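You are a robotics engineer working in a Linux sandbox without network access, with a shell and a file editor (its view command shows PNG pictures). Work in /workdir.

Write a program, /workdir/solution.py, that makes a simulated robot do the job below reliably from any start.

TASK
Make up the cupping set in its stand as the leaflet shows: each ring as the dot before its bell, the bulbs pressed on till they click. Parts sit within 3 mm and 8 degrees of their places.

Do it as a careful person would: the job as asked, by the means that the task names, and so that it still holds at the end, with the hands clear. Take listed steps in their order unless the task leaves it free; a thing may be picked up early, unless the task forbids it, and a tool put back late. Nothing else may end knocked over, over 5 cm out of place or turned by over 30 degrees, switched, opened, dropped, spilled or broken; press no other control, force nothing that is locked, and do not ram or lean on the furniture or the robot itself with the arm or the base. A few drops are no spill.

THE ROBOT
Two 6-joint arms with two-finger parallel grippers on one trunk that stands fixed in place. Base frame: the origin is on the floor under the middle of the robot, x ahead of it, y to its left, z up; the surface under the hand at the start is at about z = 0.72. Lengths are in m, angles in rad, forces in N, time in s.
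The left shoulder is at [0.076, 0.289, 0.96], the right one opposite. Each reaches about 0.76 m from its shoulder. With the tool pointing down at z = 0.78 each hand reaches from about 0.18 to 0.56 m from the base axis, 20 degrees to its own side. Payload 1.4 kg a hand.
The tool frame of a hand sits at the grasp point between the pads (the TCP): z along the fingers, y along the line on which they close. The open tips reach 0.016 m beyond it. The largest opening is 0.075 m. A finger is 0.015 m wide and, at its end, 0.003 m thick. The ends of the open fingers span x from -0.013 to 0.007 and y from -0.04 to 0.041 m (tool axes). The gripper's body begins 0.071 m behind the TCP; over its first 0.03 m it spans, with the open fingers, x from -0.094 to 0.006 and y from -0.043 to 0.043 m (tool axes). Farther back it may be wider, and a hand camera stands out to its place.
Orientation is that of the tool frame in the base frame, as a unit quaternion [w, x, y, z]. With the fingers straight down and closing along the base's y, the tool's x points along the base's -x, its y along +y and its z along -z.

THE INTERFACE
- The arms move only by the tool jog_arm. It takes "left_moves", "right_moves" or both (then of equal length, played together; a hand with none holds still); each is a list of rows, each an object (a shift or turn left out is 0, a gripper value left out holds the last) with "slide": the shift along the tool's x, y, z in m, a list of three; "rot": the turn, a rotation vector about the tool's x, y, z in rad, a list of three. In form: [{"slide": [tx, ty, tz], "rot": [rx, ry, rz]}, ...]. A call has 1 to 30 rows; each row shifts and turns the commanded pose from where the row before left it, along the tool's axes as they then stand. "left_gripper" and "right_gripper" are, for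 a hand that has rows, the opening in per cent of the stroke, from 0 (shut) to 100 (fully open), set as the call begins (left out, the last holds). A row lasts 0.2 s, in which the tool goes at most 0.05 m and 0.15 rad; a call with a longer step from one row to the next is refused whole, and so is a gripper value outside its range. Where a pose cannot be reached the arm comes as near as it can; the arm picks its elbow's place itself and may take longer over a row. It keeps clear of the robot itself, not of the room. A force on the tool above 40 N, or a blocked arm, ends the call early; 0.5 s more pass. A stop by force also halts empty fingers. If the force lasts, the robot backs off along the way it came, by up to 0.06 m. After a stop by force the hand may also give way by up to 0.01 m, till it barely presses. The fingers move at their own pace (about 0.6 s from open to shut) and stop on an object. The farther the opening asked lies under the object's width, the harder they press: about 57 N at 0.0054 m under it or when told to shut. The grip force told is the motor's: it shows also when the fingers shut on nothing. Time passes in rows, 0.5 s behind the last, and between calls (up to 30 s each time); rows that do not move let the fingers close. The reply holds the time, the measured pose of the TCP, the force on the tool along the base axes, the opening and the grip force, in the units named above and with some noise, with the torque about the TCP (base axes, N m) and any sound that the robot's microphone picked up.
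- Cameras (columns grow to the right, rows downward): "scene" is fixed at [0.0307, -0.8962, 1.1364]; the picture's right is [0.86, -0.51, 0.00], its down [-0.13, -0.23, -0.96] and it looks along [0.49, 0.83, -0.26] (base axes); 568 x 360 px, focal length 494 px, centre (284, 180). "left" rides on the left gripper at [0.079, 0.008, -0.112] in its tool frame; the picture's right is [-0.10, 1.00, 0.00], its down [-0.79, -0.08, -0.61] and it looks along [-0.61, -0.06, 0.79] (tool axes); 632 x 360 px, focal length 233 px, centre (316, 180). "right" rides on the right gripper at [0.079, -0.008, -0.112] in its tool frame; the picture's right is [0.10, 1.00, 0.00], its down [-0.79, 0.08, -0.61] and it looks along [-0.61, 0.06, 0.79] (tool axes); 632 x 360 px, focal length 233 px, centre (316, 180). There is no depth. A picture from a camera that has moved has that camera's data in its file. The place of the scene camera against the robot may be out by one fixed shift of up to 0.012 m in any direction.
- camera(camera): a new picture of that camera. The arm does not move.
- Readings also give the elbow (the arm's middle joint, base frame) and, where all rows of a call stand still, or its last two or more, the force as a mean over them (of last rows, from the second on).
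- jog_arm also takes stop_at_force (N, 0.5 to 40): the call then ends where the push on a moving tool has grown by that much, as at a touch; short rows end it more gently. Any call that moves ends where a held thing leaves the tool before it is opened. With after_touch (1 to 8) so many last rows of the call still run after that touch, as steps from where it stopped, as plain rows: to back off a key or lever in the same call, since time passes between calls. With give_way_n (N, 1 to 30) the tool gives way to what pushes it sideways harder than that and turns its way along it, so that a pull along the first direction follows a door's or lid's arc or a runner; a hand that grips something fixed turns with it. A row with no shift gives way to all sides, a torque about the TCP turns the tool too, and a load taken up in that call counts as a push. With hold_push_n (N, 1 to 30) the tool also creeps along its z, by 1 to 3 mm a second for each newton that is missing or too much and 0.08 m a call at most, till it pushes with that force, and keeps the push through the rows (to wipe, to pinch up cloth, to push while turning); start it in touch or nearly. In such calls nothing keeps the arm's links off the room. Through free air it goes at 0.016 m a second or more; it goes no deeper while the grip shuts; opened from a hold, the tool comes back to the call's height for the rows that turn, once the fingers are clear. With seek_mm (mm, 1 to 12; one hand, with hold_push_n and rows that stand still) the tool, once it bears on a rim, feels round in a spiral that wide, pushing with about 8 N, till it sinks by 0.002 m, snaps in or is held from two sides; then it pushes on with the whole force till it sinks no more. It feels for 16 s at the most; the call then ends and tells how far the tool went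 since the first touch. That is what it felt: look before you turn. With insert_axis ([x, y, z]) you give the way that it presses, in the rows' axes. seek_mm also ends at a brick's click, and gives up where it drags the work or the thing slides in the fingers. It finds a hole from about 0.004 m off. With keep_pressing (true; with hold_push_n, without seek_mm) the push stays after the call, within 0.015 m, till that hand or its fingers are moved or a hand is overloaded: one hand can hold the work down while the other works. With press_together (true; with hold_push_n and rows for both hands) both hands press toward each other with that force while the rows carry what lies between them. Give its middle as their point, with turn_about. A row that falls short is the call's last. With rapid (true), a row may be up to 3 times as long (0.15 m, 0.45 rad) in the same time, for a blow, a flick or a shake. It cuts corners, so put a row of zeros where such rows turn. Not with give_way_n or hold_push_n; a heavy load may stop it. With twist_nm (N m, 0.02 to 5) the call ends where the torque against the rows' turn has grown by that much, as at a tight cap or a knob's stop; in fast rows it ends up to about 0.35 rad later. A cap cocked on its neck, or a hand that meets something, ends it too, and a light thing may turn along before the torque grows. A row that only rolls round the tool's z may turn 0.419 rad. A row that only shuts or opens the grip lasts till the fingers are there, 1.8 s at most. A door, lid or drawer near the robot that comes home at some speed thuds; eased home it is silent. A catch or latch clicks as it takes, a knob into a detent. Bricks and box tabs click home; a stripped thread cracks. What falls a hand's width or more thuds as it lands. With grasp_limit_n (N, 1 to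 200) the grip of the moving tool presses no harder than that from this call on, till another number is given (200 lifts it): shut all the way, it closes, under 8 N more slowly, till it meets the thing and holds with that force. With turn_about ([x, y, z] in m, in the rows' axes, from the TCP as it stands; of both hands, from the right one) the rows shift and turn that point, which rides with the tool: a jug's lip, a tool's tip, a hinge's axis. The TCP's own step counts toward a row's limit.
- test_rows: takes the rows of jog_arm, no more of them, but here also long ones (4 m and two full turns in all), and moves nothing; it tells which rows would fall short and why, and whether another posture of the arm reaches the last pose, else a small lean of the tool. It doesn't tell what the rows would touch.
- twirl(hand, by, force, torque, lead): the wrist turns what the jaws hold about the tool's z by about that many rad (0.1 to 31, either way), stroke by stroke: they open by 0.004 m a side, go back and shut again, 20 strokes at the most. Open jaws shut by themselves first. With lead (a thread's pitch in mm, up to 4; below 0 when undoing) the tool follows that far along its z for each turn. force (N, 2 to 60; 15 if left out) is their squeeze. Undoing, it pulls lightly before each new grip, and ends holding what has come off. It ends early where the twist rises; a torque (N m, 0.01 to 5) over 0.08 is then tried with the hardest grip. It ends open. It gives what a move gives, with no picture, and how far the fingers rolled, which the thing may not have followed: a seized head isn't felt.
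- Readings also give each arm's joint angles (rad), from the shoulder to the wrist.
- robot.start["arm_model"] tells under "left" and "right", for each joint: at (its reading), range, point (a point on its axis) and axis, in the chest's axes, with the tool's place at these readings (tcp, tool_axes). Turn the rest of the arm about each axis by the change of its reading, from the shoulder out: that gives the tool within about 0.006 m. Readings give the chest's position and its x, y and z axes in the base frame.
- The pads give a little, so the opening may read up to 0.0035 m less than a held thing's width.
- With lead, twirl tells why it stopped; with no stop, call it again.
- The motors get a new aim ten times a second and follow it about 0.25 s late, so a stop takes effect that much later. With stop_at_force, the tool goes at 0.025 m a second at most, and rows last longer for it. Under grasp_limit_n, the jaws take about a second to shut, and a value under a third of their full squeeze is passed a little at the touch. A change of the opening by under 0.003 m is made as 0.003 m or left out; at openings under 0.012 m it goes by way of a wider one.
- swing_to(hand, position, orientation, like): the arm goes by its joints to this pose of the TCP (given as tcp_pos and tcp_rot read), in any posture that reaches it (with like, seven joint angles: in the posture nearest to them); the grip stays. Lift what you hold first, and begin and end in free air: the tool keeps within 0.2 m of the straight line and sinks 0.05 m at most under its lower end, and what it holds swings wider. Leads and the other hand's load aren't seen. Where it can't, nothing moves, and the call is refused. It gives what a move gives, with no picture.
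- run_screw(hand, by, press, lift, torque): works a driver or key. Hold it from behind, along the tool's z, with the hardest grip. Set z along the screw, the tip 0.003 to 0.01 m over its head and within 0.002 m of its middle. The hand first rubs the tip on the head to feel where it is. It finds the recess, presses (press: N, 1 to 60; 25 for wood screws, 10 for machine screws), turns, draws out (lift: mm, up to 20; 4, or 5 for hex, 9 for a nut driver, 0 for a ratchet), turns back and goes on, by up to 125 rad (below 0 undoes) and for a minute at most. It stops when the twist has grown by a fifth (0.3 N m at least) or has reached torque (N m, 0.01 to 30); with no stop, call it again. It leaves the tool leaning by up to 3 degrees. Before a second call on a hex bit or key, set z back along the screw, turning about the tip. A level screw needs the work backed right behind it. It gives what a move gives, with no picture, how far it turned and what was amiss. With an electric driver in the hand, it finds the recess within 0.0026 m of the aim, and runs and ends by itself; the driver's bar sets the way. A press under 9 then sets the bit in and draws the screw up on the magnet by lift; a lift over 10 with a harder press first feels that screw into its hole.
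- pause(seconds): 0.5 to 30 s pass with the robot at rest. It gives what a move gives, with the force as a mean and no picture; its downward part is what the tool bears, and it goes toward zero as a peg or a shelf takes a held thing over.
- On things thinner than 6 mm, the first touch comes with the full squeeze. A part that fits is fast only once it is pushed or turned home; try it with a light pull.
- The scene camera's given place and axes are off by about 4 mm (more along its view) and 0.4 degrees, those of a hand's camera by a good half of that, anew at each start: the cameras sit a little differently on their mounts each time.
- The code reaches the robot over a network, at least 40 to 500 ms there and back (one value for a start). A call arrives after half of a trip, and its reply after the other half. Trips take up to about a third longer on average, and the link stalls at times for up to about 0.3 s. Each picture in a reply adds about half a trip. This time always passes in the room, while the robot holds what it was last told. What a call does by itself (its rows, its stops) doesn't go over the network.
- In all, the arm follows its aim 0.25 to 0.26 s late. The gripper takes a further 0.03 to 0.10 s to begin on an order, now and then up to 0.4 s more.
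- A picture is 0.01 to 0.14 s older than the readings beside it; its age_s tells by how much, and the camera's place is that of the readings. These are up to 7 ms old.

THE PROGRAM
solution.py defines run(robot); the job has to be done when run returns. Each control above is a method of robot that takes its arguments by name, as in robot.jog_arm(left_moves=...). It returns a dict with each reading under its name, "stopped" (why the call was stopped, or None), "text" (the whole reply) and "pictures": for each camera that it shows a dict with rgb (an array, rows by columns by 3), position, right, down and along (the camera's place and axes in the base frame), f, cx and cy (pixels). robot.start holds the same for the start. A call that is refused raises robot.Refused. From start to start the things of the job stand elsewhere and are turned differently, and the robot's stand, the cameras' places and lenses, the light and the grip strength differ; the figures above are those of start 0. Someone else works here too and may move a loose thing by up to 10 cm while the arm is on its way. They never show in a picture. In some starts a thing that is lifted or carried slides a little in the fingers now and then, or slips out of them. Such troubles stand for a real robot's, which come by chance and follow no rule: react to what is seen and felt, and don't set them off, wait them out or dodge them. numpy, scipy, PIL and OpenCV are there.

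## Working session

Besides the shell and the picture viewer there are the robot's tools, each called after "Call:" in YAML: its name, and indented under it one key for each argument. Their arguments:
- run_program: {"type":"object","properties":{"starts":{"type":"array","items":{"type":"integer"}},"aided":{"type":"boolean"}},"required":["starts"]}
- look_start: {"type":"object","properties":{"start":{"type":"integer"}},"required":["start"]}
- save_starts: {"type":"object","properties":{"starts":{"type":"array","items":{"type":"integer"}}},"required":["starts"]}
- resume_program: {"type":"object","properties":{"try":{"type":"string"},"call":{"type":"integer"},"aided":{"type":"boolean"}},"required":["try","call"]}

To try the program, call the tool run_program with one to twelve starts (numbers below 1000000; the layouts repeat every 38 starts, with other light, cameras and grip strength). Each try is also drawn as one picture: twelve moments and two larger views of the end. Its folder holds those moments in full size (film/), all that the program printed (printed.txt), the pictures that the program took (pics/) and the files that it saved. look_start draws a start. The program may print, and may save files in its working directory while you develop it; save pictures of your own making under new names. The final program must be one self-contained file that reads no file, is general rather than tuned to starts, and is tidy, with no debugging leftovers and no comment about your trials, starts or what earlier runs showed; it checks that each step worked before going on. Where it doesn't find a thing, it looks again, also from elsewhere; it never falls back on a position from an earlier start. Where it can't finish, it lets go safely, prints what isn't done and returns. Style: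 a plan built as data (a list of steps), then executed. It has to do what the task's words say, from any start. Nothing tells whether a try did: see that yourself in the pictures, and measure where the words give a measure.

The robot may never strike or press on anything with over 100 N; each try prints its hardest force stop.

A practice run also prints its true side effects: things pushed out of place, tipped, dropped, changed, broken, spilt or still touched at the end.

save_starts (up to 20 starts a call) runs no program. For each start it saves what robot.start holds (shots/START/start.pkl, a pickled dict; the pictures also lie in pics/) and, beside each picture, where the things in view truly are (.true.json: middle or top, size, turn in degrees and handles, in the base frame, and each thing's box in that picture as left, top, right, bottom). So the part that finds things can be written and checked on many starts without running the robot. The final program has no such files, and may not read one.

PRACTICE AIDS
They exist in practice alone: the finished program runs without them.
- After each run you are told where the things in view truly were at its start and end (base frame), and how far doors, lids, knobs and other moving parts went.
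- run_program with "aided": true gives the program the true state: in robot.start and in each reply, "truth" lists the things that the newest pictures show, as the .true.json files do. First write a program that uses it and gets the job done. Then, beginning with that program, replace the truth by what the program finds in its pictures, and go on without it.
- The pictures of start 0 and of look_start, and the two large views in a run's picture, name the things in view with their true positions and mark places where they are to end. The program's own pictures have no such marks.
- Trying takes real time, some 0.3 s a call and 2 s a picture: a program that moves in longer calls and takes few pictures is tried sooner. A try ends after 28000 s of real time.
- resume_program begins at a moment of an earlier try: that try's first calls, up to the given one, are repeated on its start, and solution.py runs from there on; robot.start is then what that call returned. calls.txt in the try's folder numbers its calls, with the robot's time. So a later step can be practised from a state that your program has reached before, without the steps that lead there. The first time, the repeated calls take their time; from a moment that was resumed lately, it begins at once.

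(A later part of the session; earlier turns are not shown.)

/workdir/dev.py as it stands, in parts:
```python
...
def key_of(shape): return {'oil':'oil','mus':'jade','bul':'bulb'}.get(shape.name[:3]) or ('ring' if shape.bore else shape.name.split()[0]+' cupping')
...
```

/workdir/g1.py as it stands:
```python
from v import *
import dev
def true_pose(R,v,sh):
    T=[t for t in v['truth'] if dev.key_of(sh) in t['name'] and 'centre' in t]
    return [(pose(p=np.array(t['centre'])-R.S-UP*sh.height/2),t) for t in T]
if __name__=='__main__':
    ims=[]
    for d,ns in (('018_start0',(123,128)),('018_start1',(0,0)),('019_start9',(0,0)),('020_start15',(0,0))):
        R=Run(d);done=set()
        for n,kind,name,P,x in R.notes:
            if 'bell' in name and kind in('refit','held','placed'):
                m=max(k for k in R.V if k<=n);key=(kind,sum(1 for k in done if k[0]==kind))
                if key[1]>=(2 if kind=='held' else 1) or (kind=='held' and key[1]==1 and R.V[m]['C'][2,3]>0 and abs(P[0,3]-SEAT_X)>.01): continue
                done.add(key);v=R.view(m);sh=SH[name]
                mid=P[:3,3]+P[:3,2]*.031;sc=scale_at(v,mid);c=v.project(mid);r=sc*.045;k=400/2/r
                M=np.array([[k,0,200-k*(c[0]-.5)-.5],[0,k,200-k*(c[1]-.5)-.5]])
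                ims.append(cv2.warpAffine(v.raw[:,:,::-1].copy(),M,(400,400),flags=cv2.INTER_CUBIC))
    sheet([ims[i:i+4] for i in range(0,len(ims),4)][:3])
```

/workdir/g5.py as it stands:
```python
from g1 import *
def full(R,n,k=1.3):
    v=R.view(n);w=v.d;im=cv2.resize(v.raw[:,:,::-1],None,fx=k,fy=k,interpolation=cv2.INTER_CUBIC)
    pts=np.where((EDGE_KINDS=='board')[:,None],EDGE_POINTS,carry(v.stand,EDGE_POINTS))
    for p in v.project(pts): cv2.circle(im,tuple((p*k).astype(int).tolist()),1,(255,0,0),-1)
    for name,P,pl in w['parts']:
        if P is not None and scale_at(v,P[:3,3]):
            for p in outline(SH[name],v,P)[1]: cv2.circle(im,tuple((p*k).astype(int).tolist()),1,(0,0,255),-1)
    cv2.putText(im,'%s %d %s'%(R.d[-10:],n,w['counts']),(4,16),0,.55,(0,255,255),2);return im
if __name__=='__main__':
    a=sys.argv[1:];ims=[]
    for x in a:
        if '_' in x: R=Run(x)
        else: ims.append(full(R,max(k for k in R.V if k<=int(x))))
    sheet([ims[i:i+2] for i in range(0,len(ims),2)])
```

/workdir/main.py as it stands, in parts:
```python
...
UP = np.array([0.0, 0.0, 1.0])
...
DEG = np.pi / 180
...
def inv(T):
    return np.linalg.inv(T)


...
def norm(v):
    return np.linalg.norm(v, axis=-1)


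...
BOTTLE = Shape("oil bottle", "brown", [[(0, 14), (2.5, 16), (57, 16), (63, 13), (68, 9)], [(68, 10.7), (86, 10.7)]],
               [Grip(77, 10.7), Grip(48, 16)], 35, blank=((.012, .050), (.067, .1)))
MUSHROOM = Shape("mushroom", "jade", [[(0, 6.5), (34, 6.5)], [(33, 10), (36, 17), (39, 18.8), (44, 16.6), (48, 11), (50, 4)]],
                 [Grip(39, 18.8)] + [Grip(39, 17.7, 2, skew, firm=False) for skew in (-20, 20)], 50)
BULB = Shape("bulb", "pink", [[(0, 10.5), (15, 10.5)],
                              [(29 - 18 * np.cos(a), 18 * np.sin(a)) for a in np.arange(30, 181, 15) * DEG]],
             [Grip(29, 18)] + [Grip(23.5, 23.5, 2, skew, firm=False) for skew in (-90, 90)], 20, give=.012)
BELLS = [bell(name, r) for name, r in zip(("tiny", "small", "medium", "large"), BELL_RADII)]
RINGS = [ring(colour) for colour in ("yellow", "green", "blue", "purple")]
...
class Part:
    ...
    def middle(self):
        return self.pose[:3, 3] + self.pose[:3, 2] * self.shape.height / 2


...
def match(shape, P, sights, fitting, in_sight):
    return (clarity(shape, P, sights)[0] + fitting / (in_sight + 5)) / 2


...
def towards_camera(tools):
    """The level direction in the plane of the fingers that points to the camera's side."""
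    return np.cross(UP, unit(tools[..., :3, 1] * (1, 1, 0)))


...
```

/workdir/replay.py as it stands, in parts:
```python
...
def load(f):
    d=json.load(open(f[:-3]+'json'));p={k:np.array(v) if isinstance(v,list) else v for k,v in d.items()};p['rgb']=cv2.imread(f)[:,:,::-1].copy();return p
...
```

View /workdir/tmp/a.png

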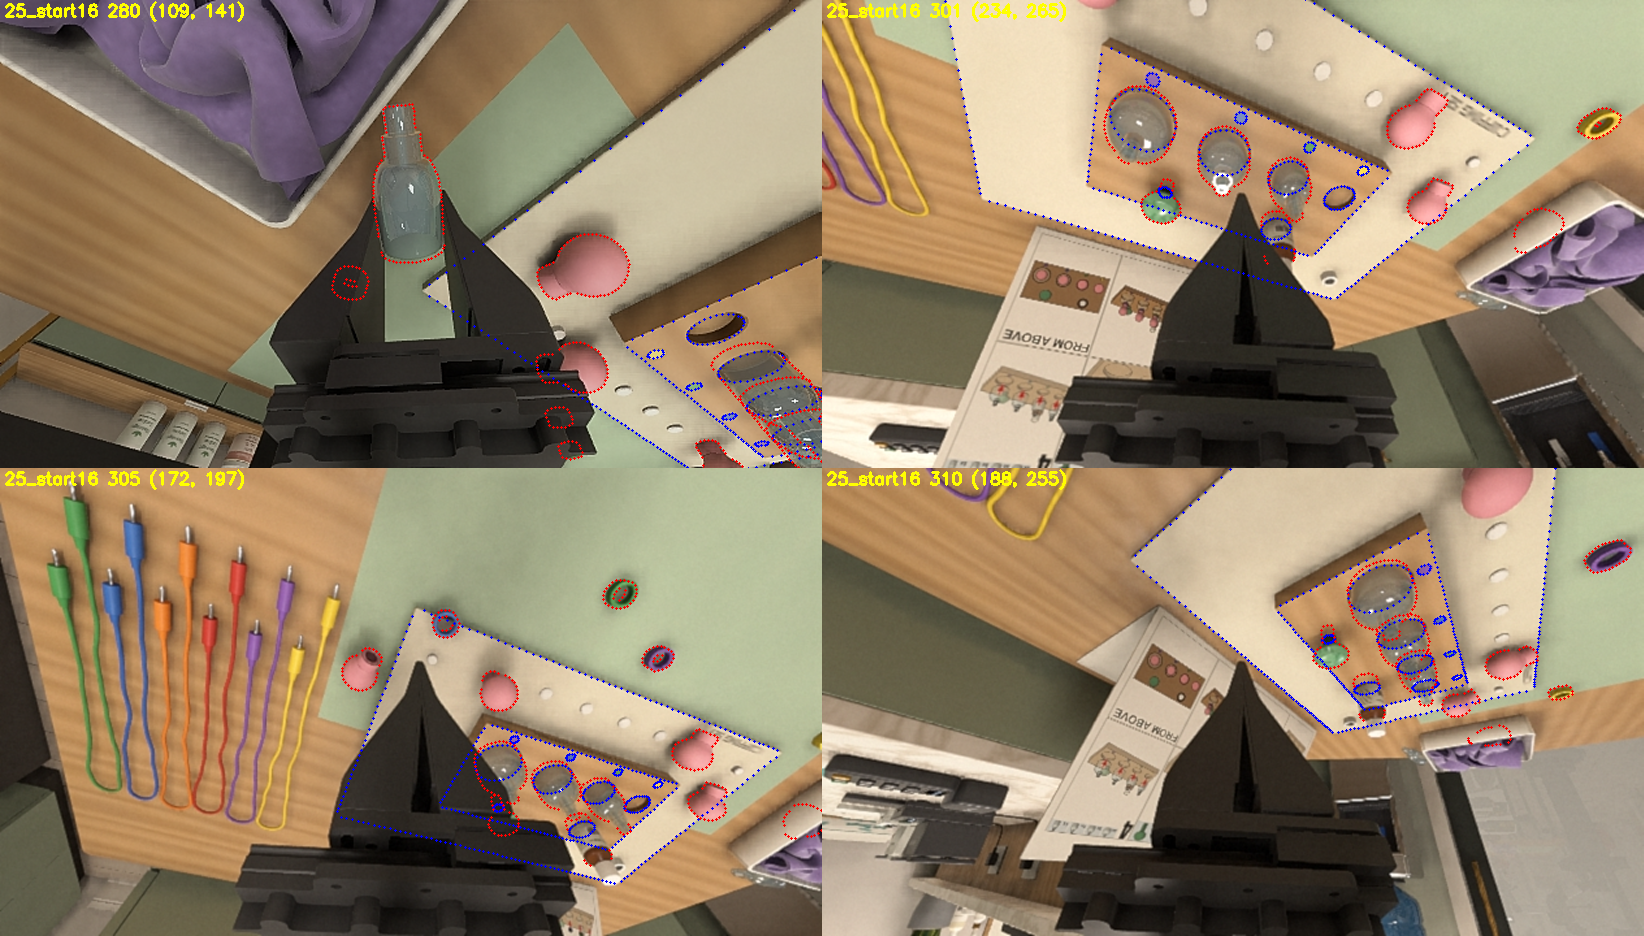

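```bash
cd /workdir && cat > s2.py <<'E'
# per try: estimated miss and true offset of the held part's foot from the true target
import re,sys,glob,pickle,numpy as np
from main import *
import dev
np.set_printoptions(precision=1,suppress=True,linewidth=170)
SH={s.name:s for s in [BOTTLE,MUSHROOM,BULB]+BELLS+RINGS}
def tries(d):
    c,V,N,S=pickle.load(open(d+'/log.pkl','rb'));V={v['n']:v for v in V};out=[]
    for l in open(d+'/out.txt'):
        w=l.split()
        if len(w)>2 and w[2]=='=====': head=w[0]+' '+' '.join(w[3:]).split(' to ')[0];k=0
        if len(w)>2 and w[2]=='bears':
            v=V[int(w[0])];sh=SH[v['held']];miss=np.array(l.split('[')[1].split(']')[0].split(),float)
            tool=v['C']@inv(v['hand_eye']);P=tool@v['in_hand'];mid=Part(sh,P).middle()
            T=[t for t in v['truth'] if dev.key_of(sh) in t['name'] and 'centre' in t]
            if not T: continue
            t=min(T,key=lambda t:norm(t['centre']-S-mid));yaw,tilt=t['yaw']*DEG+np.pi,t['tilt']*DEG
            B=[b for u in V.values() if u['n']<=v['n'] and u['n']>v['n']-12 for b in u['truth'] if 'bell' in b['name'] and 'centre' in b and norm((b['centre']-S-mid)[:2])<.015]
            back=towards_camera(tool);A=np.array([back,np.cross(UP,back),UP])
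            out.append(dict(head=head,k=k,n=v['n'],sh=sh,miss=-A@miss,err=A@(mid+S-t['centre'])*1000,tilt=t['tilt'],est=np.arccos(P[2,2])/DEG,rel=A@(np.array(t['centre'])-B[-1]['centre'])*1000 if B else None,fit=v['counts'],lean=np.arccos(-tool[2,2])/DEG,d=d));k+=1
    return out
if __name__=='__main__':
    for a in sys.argv[1:]:
        r,*ns=a.split(':');last=None
        for t in tries('runs/'+r):
            if t['head'].split()[0] in ns:
                if t['head']!=last: print(r,t['head']);last=t['head']
                print('   ',t['n'],'foot est',t['miss'],'mid err',t['err'],'true mid-bell',t['rel'],'tilt',t['tilt'],'%.0f'%t['est'],t['fit'])
E
python s2.py 025_start13:693:596 025_start35:533 025_start2:310:683 025_start31:481
```

```text
025_start13 596 green ring right grip 7 15/-6 15/-38
    623 foot est [2.3 1.4 9.6] mid err [ 1.7 -0.9  0.6] true mid-bell [ 1.2  1.9 24. ] tilt 0 1 (68, 122)
    632 foot est [0.1 1.6 9.3] mid err [-1.2  0.9 -0.7] true mid-bell [-1.4  0.4 25. ] tilt 1 1 (82, 117)
    643 foot est [1.2 1.  8.6] mid err [-1.3 -0.1 -1.4] true mid-bell [-1.8  1.3 25. ] tilt 1 1 (84, 119)
    655 foot est [-0.1  0.4  0.8] mid err [-1.9  0.1 -1.2] true mid-bell [ 0.  0. 17.] tilt 1 0 (84, 115)
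025_start13 693 bulb left grip 29 25/-33 50/18
    719 foot est [-7.1 -0.1 11.3] mid err [-0.8  1.1  0.3] true mid-bell [-2.2 -0.1 54. ] tilt 3 2 (124, 149)
    729 foot est [-5.6 -1.2 10.8] mid err [-1.2  1.3 -0.2] true mid-bell [ 1.  -1.7 55. ] tilt 4 1 (129, 154)
    739 foot est [-6.2  1.3 11.2] mid err [-0.8  0.6  0.2] true mid-bell [ 0.8  2.7 54. ] tilt 3 2 (119, 150)
    750 foot est [-5.9 -0.5 11.3] mid err [-1.6  0.4  0.3] true mid-bell [ 1.9 -1.3 54. ] tilt 4 1 (130, 154)
    760 foot est [-8.2  0.7 11. ] mid err [-1.3  1.1  0. ] true mid-bell [-1.4  0.4 54. ] tilt 4 2 (127, 151)
    769 foot est [-6.3  0.4 11.3] mid err [-1.5  0.3  0.3] true mid-bell [ 3.1  0.6 54. ] tilt 3 2 (126, 154)
    779 foot est [-6.9  0.7 11.4] mid err [-0.8  0.8  0.4] true mid-bell [ 1.7  1.  54. ] tilt 2 2 (117, 149)
    789 foot est [-6.9  0.8 11.4] mid err [-1.3  0.6  0.4] true mid-bell [ 0.9  0.5 54. ] tilt 3 2 (127, 148)
    798 foot est [-6.5 -0.3 11.3] mid err [-0.9  0.3  0.3] true mid-bell [ 3.6 -0.3 55. ] tilt 3 1 (120, 155)
    808 foot est [-6.1 -0.4 11.1] mid err [-1.5  0.8  0.1] true mid-bell [ 2.7 -0.8 55. ] tilt 2 2 (121, 150)
    817 foot est [-4.8  1.3 10.9] mid err [-1.   0.4 -0.1] true mid-bell [ 3.   2.8 55. ] tilt 2 1 (118, 148)
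    828 foot est [-6.5 -0.3 11.6] mid err [-1.6  0.8  0.6] true mid-bell [ 4.6 -2.  54. ] tilt 1 1 (119, 147)
    844 foot est [-1.  -0.9  1. ] mid err [-2.3 -1.3 -0.5] true mid-bell None tilt 7 0 (30, 46)
025_start35 533 bulb right grip 29 21/-35 75/39
    563 foot est [-6.6 -3.3  9.1] mid err [-4.1 -0.5 -1.9] true mid-bell [ 0.5 -1.3 54. ] tilt 3 2 (40, 51)
    572 foot est [-6.5 -2.   9.6] mid err [-4.3 -1.5 -1.4] true mid-bell [ 2.6  1.1 54. ] tilt 2 1 (37, 51)
    583 foot est [-5.9 -2.  10. ] mid err [-2.8 -0.5 -1. ] true mid-bell [ 2.6  1.1 54. ] tilt 2 2 (35, 50)
    591 foot est [-4.6 -4.2 10.3] mid err [-2.8 -0.8 -0.7] true mid-bell [ 4.2 -2.9 54. ] tilt 1 2 (40, 53)
    602 foot est [-5.  -1.3 10.3] mid err [-1.5 -0.8 -0.7] true mid-bell [ 1.7  1.5 55. ] tilt 1 2 (37, 51)
    612 foot est [-4.8 -0.7 10.2] mid err [-3.3 -1.1 -0.8] true mid-bell [ 5.2  2.2 54. ] tilt 2 1 (43, 52)
    623 foot est [-3.6 -0.5 10.6] mid err [-0.1  0.1  0.6] true mid-bell [ 2.6  1.1 54. ] tilt 0 2 (37, 50)
    633 foot est [-3.4 -1.5 10.1] mid err [-2.  -0.2 -0.9] true mid-bell [ 2.2  0.2 55. ] tilt 1 1 (44, 51)
    644 foot est [-3.  -0.7 11.2] mid err [-1.  -0.2  0.2] true mid-bell [ 6.1  1.8 54. ] tilt 1 1 (45, 53)
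    655 foot est [-4.4 -0.4 11.6] mid err [-0.2 -0.4  0.6] true mid-bell [ 3.  2. 54.] tilt 1 2 (35, 48)
    666 foot est [-6.3 -1.6 11.1] mid err [-2.1 -0.4  0.1] true mid-bell [ 3.  2. 54.] tilt 1 2 (33, 50)
    675 foot est [-3.3 -2.8 10.9] mid err [-1.  -0.6 -0.1] true mid-bell [ 5. -1. 55.] tilt 0 2 (37, 51)
    691 foot est [-1.1 -0.3 -0.1] mid err [-0.2  0.8  0.4] true mid-bell None tilt 77 74 (28, 31)
025_start2 310 yellow ring left grip 5 0/1 0/-34
    335 foot est [ 1.   2.1 20.1] mid err [ 0.7 -0.3  1.1] true mid-bell [-1.3  1.8 34. ] tilt 1 1 (100, 129)
    344 foot est [ 0.2  3.5 13.2] mid err [0.5 0.5 1.2] true mid-bell [-2.2  1.7 27. ] tilt 1 1 (91, 127)
    354 foot est [-0.   1.1 10.9] mid err [ 0.2 -0.4  1.9] true mid-bell [-2.1  0.7 24. ] tilt 1 0 (86, 127)
    363 foot est [-0.4  3.7 10.9] mid err [ 0.  -0.7  0.9] true mid-bell [-2.2  1.7 25. ] tilt 1 1 (85, 127)
    374 foot est [ 1.   1.1 10.6] mid err [ 0.2 -0.5  1.6] true mid-bell [-2.  -0.3 24. ] tilt 1 0 (99, 128)
    384 foot est [0.7 1.7 1.6] mid err [-0.1 -0.1  1.6] true mid-bell [ 0.  0. 15.] tilt 1 0 (93, 126)
025_start2 683 bulb right grip 29 27/20 60/3
    707 foot est [-3.4  2.2 11.3] mid err [ 2.3  3.  -0.7] true mid-bell [-1.1  2.6 55. ] tilt 6 2 (62, 70)
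    717 foot est [-2.8 -1.6 14.2] mid err [ 1.9 -0.6  0.2] true mid-bell [-3. -2. 58.] tilt 4 1 (60, 70)
    728 foot est [-4.6  0.  11. ] mid err [ 1.9 -0.1 -0. ] true mid-bell [-0.9  0.4 54. ] tilt 6 2 (61, 71)
    736 foot est [-2.8 -1.6 11. ] mid err [2.2 0.3 0. ] true mid-bell [-1.5 -3.7 55. ] tilt 5 1 (63, 71)
    747 foot est [-5.9 -0.5 11.6] mid err [ 1.2 -0.8 -0.4] true mid-bell [-2.2 -0.2 55. ] tilt 5 1 (60, 70)
    755 foot est [-2.2  0.  13.8] mid err [ 1.2 -1.1 -0.2] true mid-bell [ 1.3  0.6 58. ] tilt 4 1 (61, 73)
    764 foot est [-3.7 -2.5 10.6] mid err [ 2.1 -0.7 -0.4] true mid-bell [-0.7 -1.9 55. ] tilt 4 1 (66, 73)
    774 foot est [-5.  -3.  11.1] mid err [ 1.3 -0.9  0.1] true mid-bell [-2.1 -2.4 54. ] tilt 5 1 (58, 70)
    787 foot est [-2.  -0.2  1.6] mid err [1.9 0.3 0.6] true mid-bell [ 0.9 -0.4 45. ] tilt 3 1 (55, 83)
025_start31 481 purple ring right grip 7 20/-30 20/-36
    508 foot est [-0.9 -1.9 10.2] mid err [ 0.7 -0.   1.2] true mid-bell [-1.9 -1.2 24. ] tilt 0 0 (177, 209)
    519 foot est [-2.5  1.1 10.2] mid err [1.1 0.4 0.2] true mid-bell [-2.6  1.5 25. ] tilt 0 1 (175, 206)
    528 foot est [-2.6  0.8 10.2] mid err [ 0.9 -0.3  0.2] true mid-bell [-2.1  2.4 25. ] tilt 0 1 (178, 206)
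    538 foot est [-2.2 -0.9 10.1] mid err [ 0.6 -0.1  1.1] true mid-bell [-1.  -1.7 24. ] tilt 0 1 (181, 211)
    548 foot est [-1.1 -0.4  9.4] mid err [1.1 0.2 0.4] true mid-bell [-1.4 -0.4 24. ] tilt 1 0 (184, 208)
    559 foot est [-1.8  1.5  9.5] mid err [0.5 0.8 0.5] true mid-bell [-0.4  1.4 24. ] tilt 1 1 (174, 209)
    570 foot est [-3.8 -1.   9.3] mid err [ 0.8 -0.1  0.3] true mid-bell [-2.7 -0.7 24. ] tilt 1 1 (175, 205)
    582 foot est [-0.1 -0.   0.8] mid err [ 1.2  0.5 -0.2] true mid-bell [-0.9  0.5 16. ] tilt 2 0 (168, 202)
```

```bash
cd /workdir && awk '$1>=146 && $1<=200' runs/025_start13/out.txt | grep -v "stock" | cut -c1-150; echo; awk '$1>=102 && $1<=190' runs/025_start31/out.txt | grep -v "stock\|stand now"| cut -c1-150
```

```text
146 374s placed oil bottle at [41.  70.6 58.3] t0 err [ 0.   0.6 -0.7] true t0 58/58 0.49 0.4 
146 374s ===== mushroom right grip 39 55/-44 55/13 to [ 44. -60.] cost 3.8 cpu 143
148 396s refit mushroom at [144.1  42.4  33. ] t0 err [ 1.1  0.4 -0. ] true t0 62/100 0.74 1.0 
151 400s refit mushroom at [145.5  43.6  33. ] t0 err [ 2.5  1.6 -0. ] true t0 64/100 0.69 1.0 
154 403s   stand now [-2.7 -0.5] 0.5
154 403s refit mushroom at [149.5  45.2  33. ] t0 err [ 6.5  3.2 -0. ] true t0 52/100 0.57 1.0 
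156 405s at [0.5 0.2 0.3]
157 407s shut 0.0362 0.0376 54.4 [31.6  0.2 34.1] [-47.1  -0.2 -32.7]
158 407s held mushroom at [148.5  45.2  32.7] t0 err [ 5.5  3.2 -0.3] true t1 0/0 0.54 0.8 hand [11.   0.1 19.9] [-47.1  -0.2 -32.7]
160 409s held mushroom at [141.5  43.   49.5] t2 err [4.5 3.  0.5] true t2 0/0 0.55 0.8 hand [11.   0.1 19.9] [-47.1  -0.2 -32.7]
162 414s   stand now [-3.3 -1.7] 0.9
162 414s held mushroom at [ 36.9 -57.5  75.2] t2 err [ 6.9  0.5 -0.8] true t3 0/0 0.54 0.8 hand [11.   0.1 19.9] [-47.1  -0.2 -32.7]
165 418s held mushroom at [ 42.1 -63.4  62.6] t7 err [7.1 1.6 0.6] true t7 0/0 0.44 0.8 hand [11.   0.1 19.9] [-47.1  -0.2 -32.7]
172 425s   landed [-5.2 -1.7 -1.5]
174 429s   drawn [-3.3  0.7 -1.3]
178 435s   pushed [ -1.7  -1.6 -13.3]
178 435s   bears [ -1.7  -1.6 -13.3]
182 441s held mushroom at [ 39.7 -62.8  66.9] t8 err [7.7 1.2 0.9] true t8 0/0 0.45 0.8 hand [11.   0.1 19.9] [-47.1  -0.2 -32.7]
186 446s   landed [-5.6 -1.1 -1.6]
188 450s   drawn [-3.3  1.2 -1.3]
192 456s   pushed [ -1.3  -1.5 -13.3]
192 456s   bears [ -1.3  -1.5 -13.3]
196 462s held mushroom at [ 39.2 -62.8  66.3] t8 err [7.2 1.2 0.3] true t8 0/0 0.45 0.8 hand [11.   0.1 19.9] [-47.1  -0.2 -32.7]

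102 260s placed oil bottle at [43.7 71.8 57.2] t0 err [ 1.7  1.8 -1.8] true t0 46/46 0.48 0.4 
102 260s ===== mushroom left grip 39 55/-39 55/-18 to [ 44. -60.] cost 2.5 cpu 62
105 274s refit mushroom at [108.4 113.8  33. ] t0 err [-0.6  1.8  0. ] true t0 73/100 0.74 1.0 
108 282s refit mushroom at [108.5 112.8  33. ] t0 err [-0.5  0.8  0. ] true t0 64/100 0.71 1.0 
111 286s refit mushroom at [108.1 112.7  33. ] t0 err [-0.9  0.7 -0. ] true t0 67/100 0.61 0.9 
114 290s at [-1.  -0.3 -0.1]
115 293s shut 0.0363 0.0376 50.5 [31.7 -0.1 25.9] [-46.8  -0.3 -33. ]
116 293s held mushroom at [108.2 112.1  31.9] t0 err [-0.8  0.1 -1.1] true t0 0/0 0.51 0.5 hand [11.3  0.1 11.5] [-46.8  -0.3 -33. ]
118 296s held mushroom at [104.3 111.9  56.7] t1 err [-1.7  0.9 -0.3] true t1 0/0 0.56 0.8 hand [11.3  0.1 11.5] [-46.8  -0.3 -33. ]
120 301s held mushroom at [ 40.6 -59.6  86. ] t1 err [-1.4 -3.6 -3. ] true t1 0/0 0.54 0.8 hand [11.3  0.1 11.5] [-46.8  -0.3 -33. ]
123 306s held mushroom at [ 37.7 -58.7  60.6] t6 err [ 0.7 -1.7 -2.4] true t6 0/0 0.42 0.8 hand [11.3  0.1 11.5] [-46.8  -0.3 -33. ]
129 315s   landed [-4.9  1.3  1.8]
131 319s   drawn [ 1.9 -1.7  1. ]
135 327s   pushed [  1.8  -2.7 -13.3]
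135 327s   bears [  1.8  -2.7 -13.3]
139 335s held mushroom at [ 40.4 -57.6  57.4] t6 err [ 1.4 -1.6 -2.6] true t6 0/0 0.45 0.8 hand [11.3  0.1 11.5] [-46.8  -0.3 -33. ]
145 344s   stand not fitted 34 73
145 344s   landed [-2.4  1.3  0.1]
147 348s   drawn [ 2.3 -1.9  1.1]
151 356s   pushed [  2.7  -1.4 -12.5]
151 356s   bears [  2.7  -1.4 -12.5]
155 364s held mushroom at [ 39.3 -58.3  66.2] t7 err [ 0.3 -1.3 -1.8] true t6 0/0 0.46 0.8 hand [11.3  0.1 11.5] [-46.8  -0.3 -33. ]
162 374s   landed [-5.2  4.6  1.5]
164 379s   drawn [0.1 2.  1. ]
168 387s   pushed [  1.8  -0.  -13.3]
168 387s   bears [  1.8  -0.  -13.3]
172 395s held mushroom at [ 39.6 -59.9  57.9] t6 err [ 0.6 -1.9 -3.1] true t5 0/0 0.42 0.8 hand [11.3  0.1 11.5] [-46.8  -0.3 -33. ]
179 405s   landed [-3.9  3.   1.9]
181 410s   stand not fitted 50 105
181 410s   drawn [ 4.3 -2.   2.2]
185 417s   pushed [  5.1  -4.1 -13. ]
185 417s   bears [  5.1  -4.1 -13. ]
189 425s held mushroom at [ 46.  -58.5  67.7] t7 err [ 2.  -2.5 -2.3] true t6 0/0 0.45 0.8 hand [11.3  0.1 11.5] [-46.8  -0.3 -33. ]
```

```bash
cd /workdir && rm -f tmp/a.png; awk '$1>=102 && $1<=215' runs/025_start31/out.txt | grep "stand now\|STAND" | cut -c1-100;  python g5.py 025_start31 118 120 123 131
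```

```text
105 274s   stand now [-3.2  1.5] 0.4
116 293s   stand now [-5.7 -1.2] -1.0
123 306s   stand now [-6.9  2.3] 0.7
172 395s   stand now [-8.   3.2] 0.8
189 425s   stand now [-3.5  0. ] -0.5
198 440s   STAND truly [-2. -1.] -90.0
200 444s   STAND truly [-2.  0.] -90.0
202 448s   STAND truly [-3.  0.] -90.0
209 469s   stand now [-3.3  0.3] -0.1
```

View /workdir/tmp/a.png

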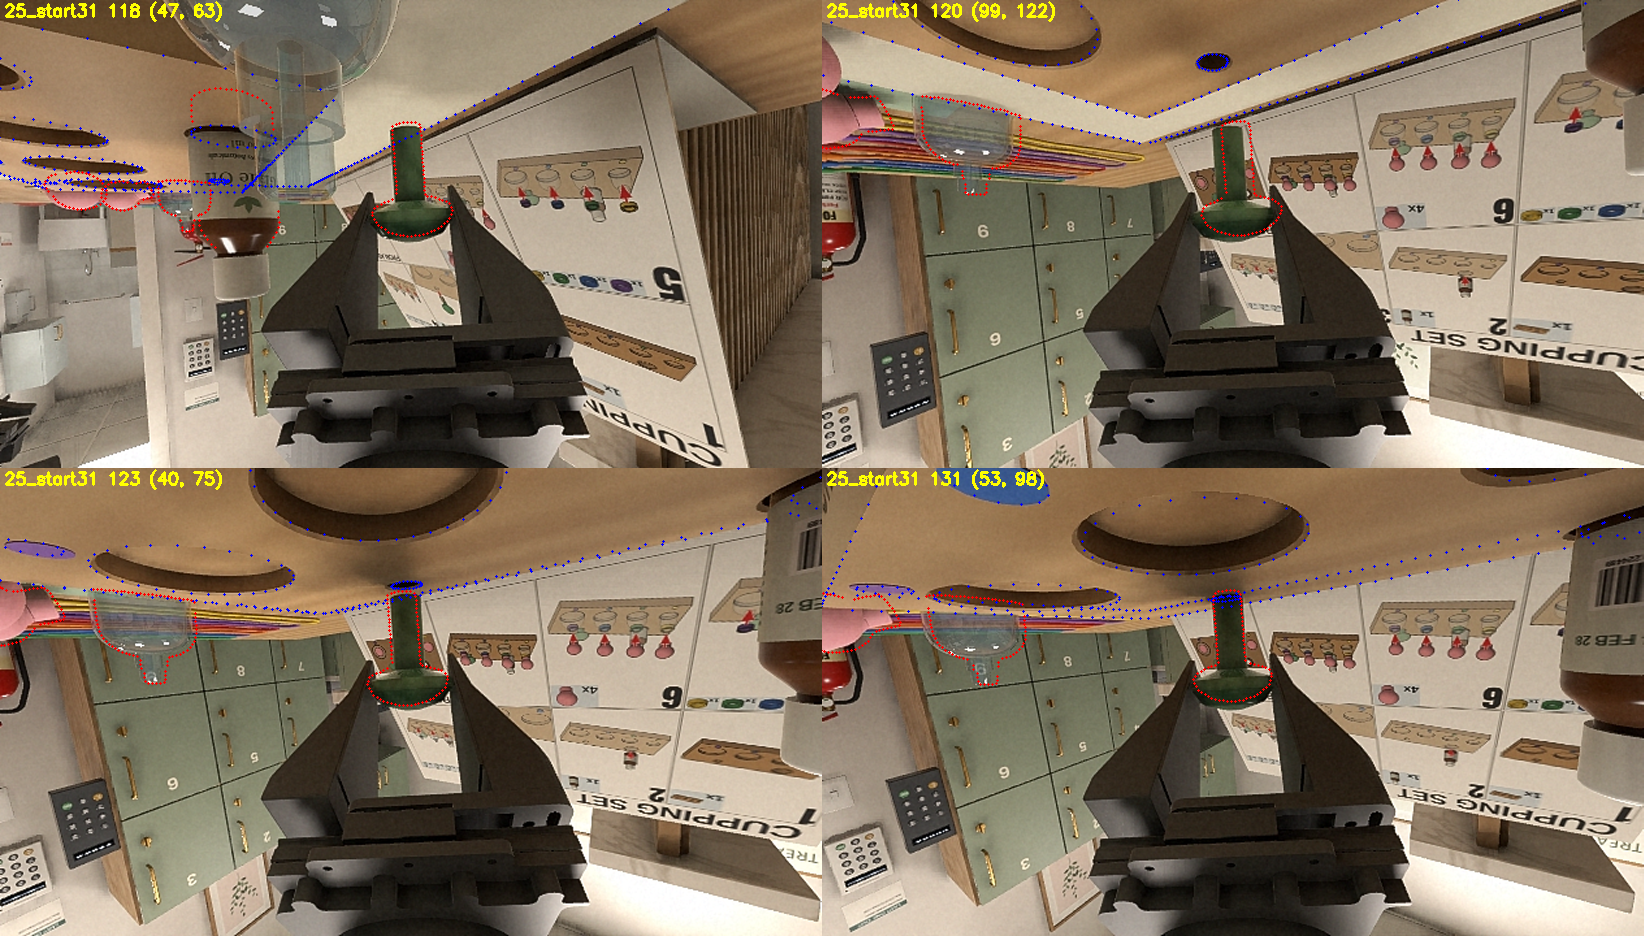

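```bash
cd /workdir && cat > s3.py <<'E'
import re,sys,glob,numpy as np,collections
S=collections.defaultdict(list)
for r in sys.argv[1:]:
  for f in sorted(glob.glob('runs/%s_start*/out.txt'%r)):
    for l in open(f):
        m=re.match(r'(\d+) \d+s +stock (.*?) at \[(.*?)\] t(\d+) err \[(.*?)\] true t(\d+) (\S+)',l)
        if m: S[m[2].split()[-1]].append((f.split('/')[1],int(m[1]),np.linalg.norm(np.array(m[5].split(),float)),int(m[4]),int(m[6]),float(m[7])))
        elif 'LOST' in l: print(f.split('/')[1],l.strip())
for k,v in S.items():
    ok=[x[5] for x in v if x[2]<5];print(k,len(ok),np.percentile(ok,[0,1,5,50]).round(2),'bad:',' '.join('%s:%d(e%.0f t%d/%d %.2f)'%x for x in v if (x[2]>=5 or abs(x[3]-x[4])>12) and not(x[0]=='025_start16' and x[1]>312))[:900])
E
python s3.py 021 023 025
```

```text
bottle 34 [0.3  0.3  0.3  0.51] bad: 
mushroom 37 [0.41 0.41 0.42 0.58] bad: 
bell 148 [0.47 0.51 0.6  0.67] bad: 025_start16:312(e60 t101/100 0.22)
ring 195 [0.43 0.46 0.58 0.75] bad: 021_start15:297(e126 t25/0 0.45)
bulb 217 [0.6  0.62 0.65 0.77] bad: 
```

```bash
cd /workdir && ls && wc -l src/*.py && cat build.py && cat ed.py
```

```text
__pycache__
ba.py
build.py
c1.py
c2.py
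c3.py
c4.py
c5.py
c6.py
c7.py
dbg.py
dev.py
e19.py
e20.py
e22.py
e24.py
ed.py
exp.py
final.py
fing.py
g1.py
g2.py
g3.py
g4.py
g5.py
g6.py
g7.py
h1.py
h10.py
h11.py
h12.py
h13.py
h13b.py
h2.py
h3.py
h4.py
h5.py
h6.py
h7.py
h8.py
h9.py
kin.py
kin0.py
l1.py
l2.py
l3.py
lay.py
lw.py
main.py
mont.py
p0.py
p1.py
p2.py
pics
plot.py
replay.py
runs
s1.py
s2.py
s3.py
shots
sim.py
solution.py
solution_wrapper.py
src
src_013
src_020
src_021
src_023
start0
t1.py
t10.py
t11.py
t12.py
t13.py
t14.py
t15.py
t16.py
t17.py
t17b.py
t18.py
t2.py
t3.py
t4.py
t5.py
t6.py
t7.py
t8.py
t9.py
tmp
tr.py
trk0.py
up.py
v.py
  155 src/a_geom.py
  224 src/b_pic.py
   88 src/c_parts.py
  340 src/c_sight.py
  120 src/d_hand.py
  262 src/e_arm.py
  273 src/f_plan.py
  425 src/g_job.py
  140 src/h_steps.py
 2027 total
import glob,re
text=''.join(open(f).read().rstrip('\n')+'\n\n\n' for f in sorted(glob.glob('/workdir/src/*.py'))).rstrip('\n')+'\n'
open('/workdir/main.py','w').write(text)
# the stripped, self-contained version
text=text.replace('def note(*words):\n    pass\n\n\n','')
text=re.sub(r'(?m)^ *note\(.*\)\n','',text)
assert 'note(' not in text;compile(text,'final','exec')
open('/workdir/final.py','w').write(text)
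def sub(f,a,b,count=1):
    s=open('/workdir/src/'+f).read()
    if a not in s: print('MISSING',f,a[:70]);return
    open('/workdir/src/'+f,'w').write(s.replace(a,b,count))
def cut(f,a,b,new):
    """replace from the start of a up to (not including) b"""
    s=open('/workdir/src/'+f).read()
    if a not in s: print('MISSING',f,a[:70]);return
    i=s.index(a);j=s.index(b,i+len(a)) if b else len(s)
    open('/workdir/src/'+f,'w').write(s[:i]+new+s[j:])
```

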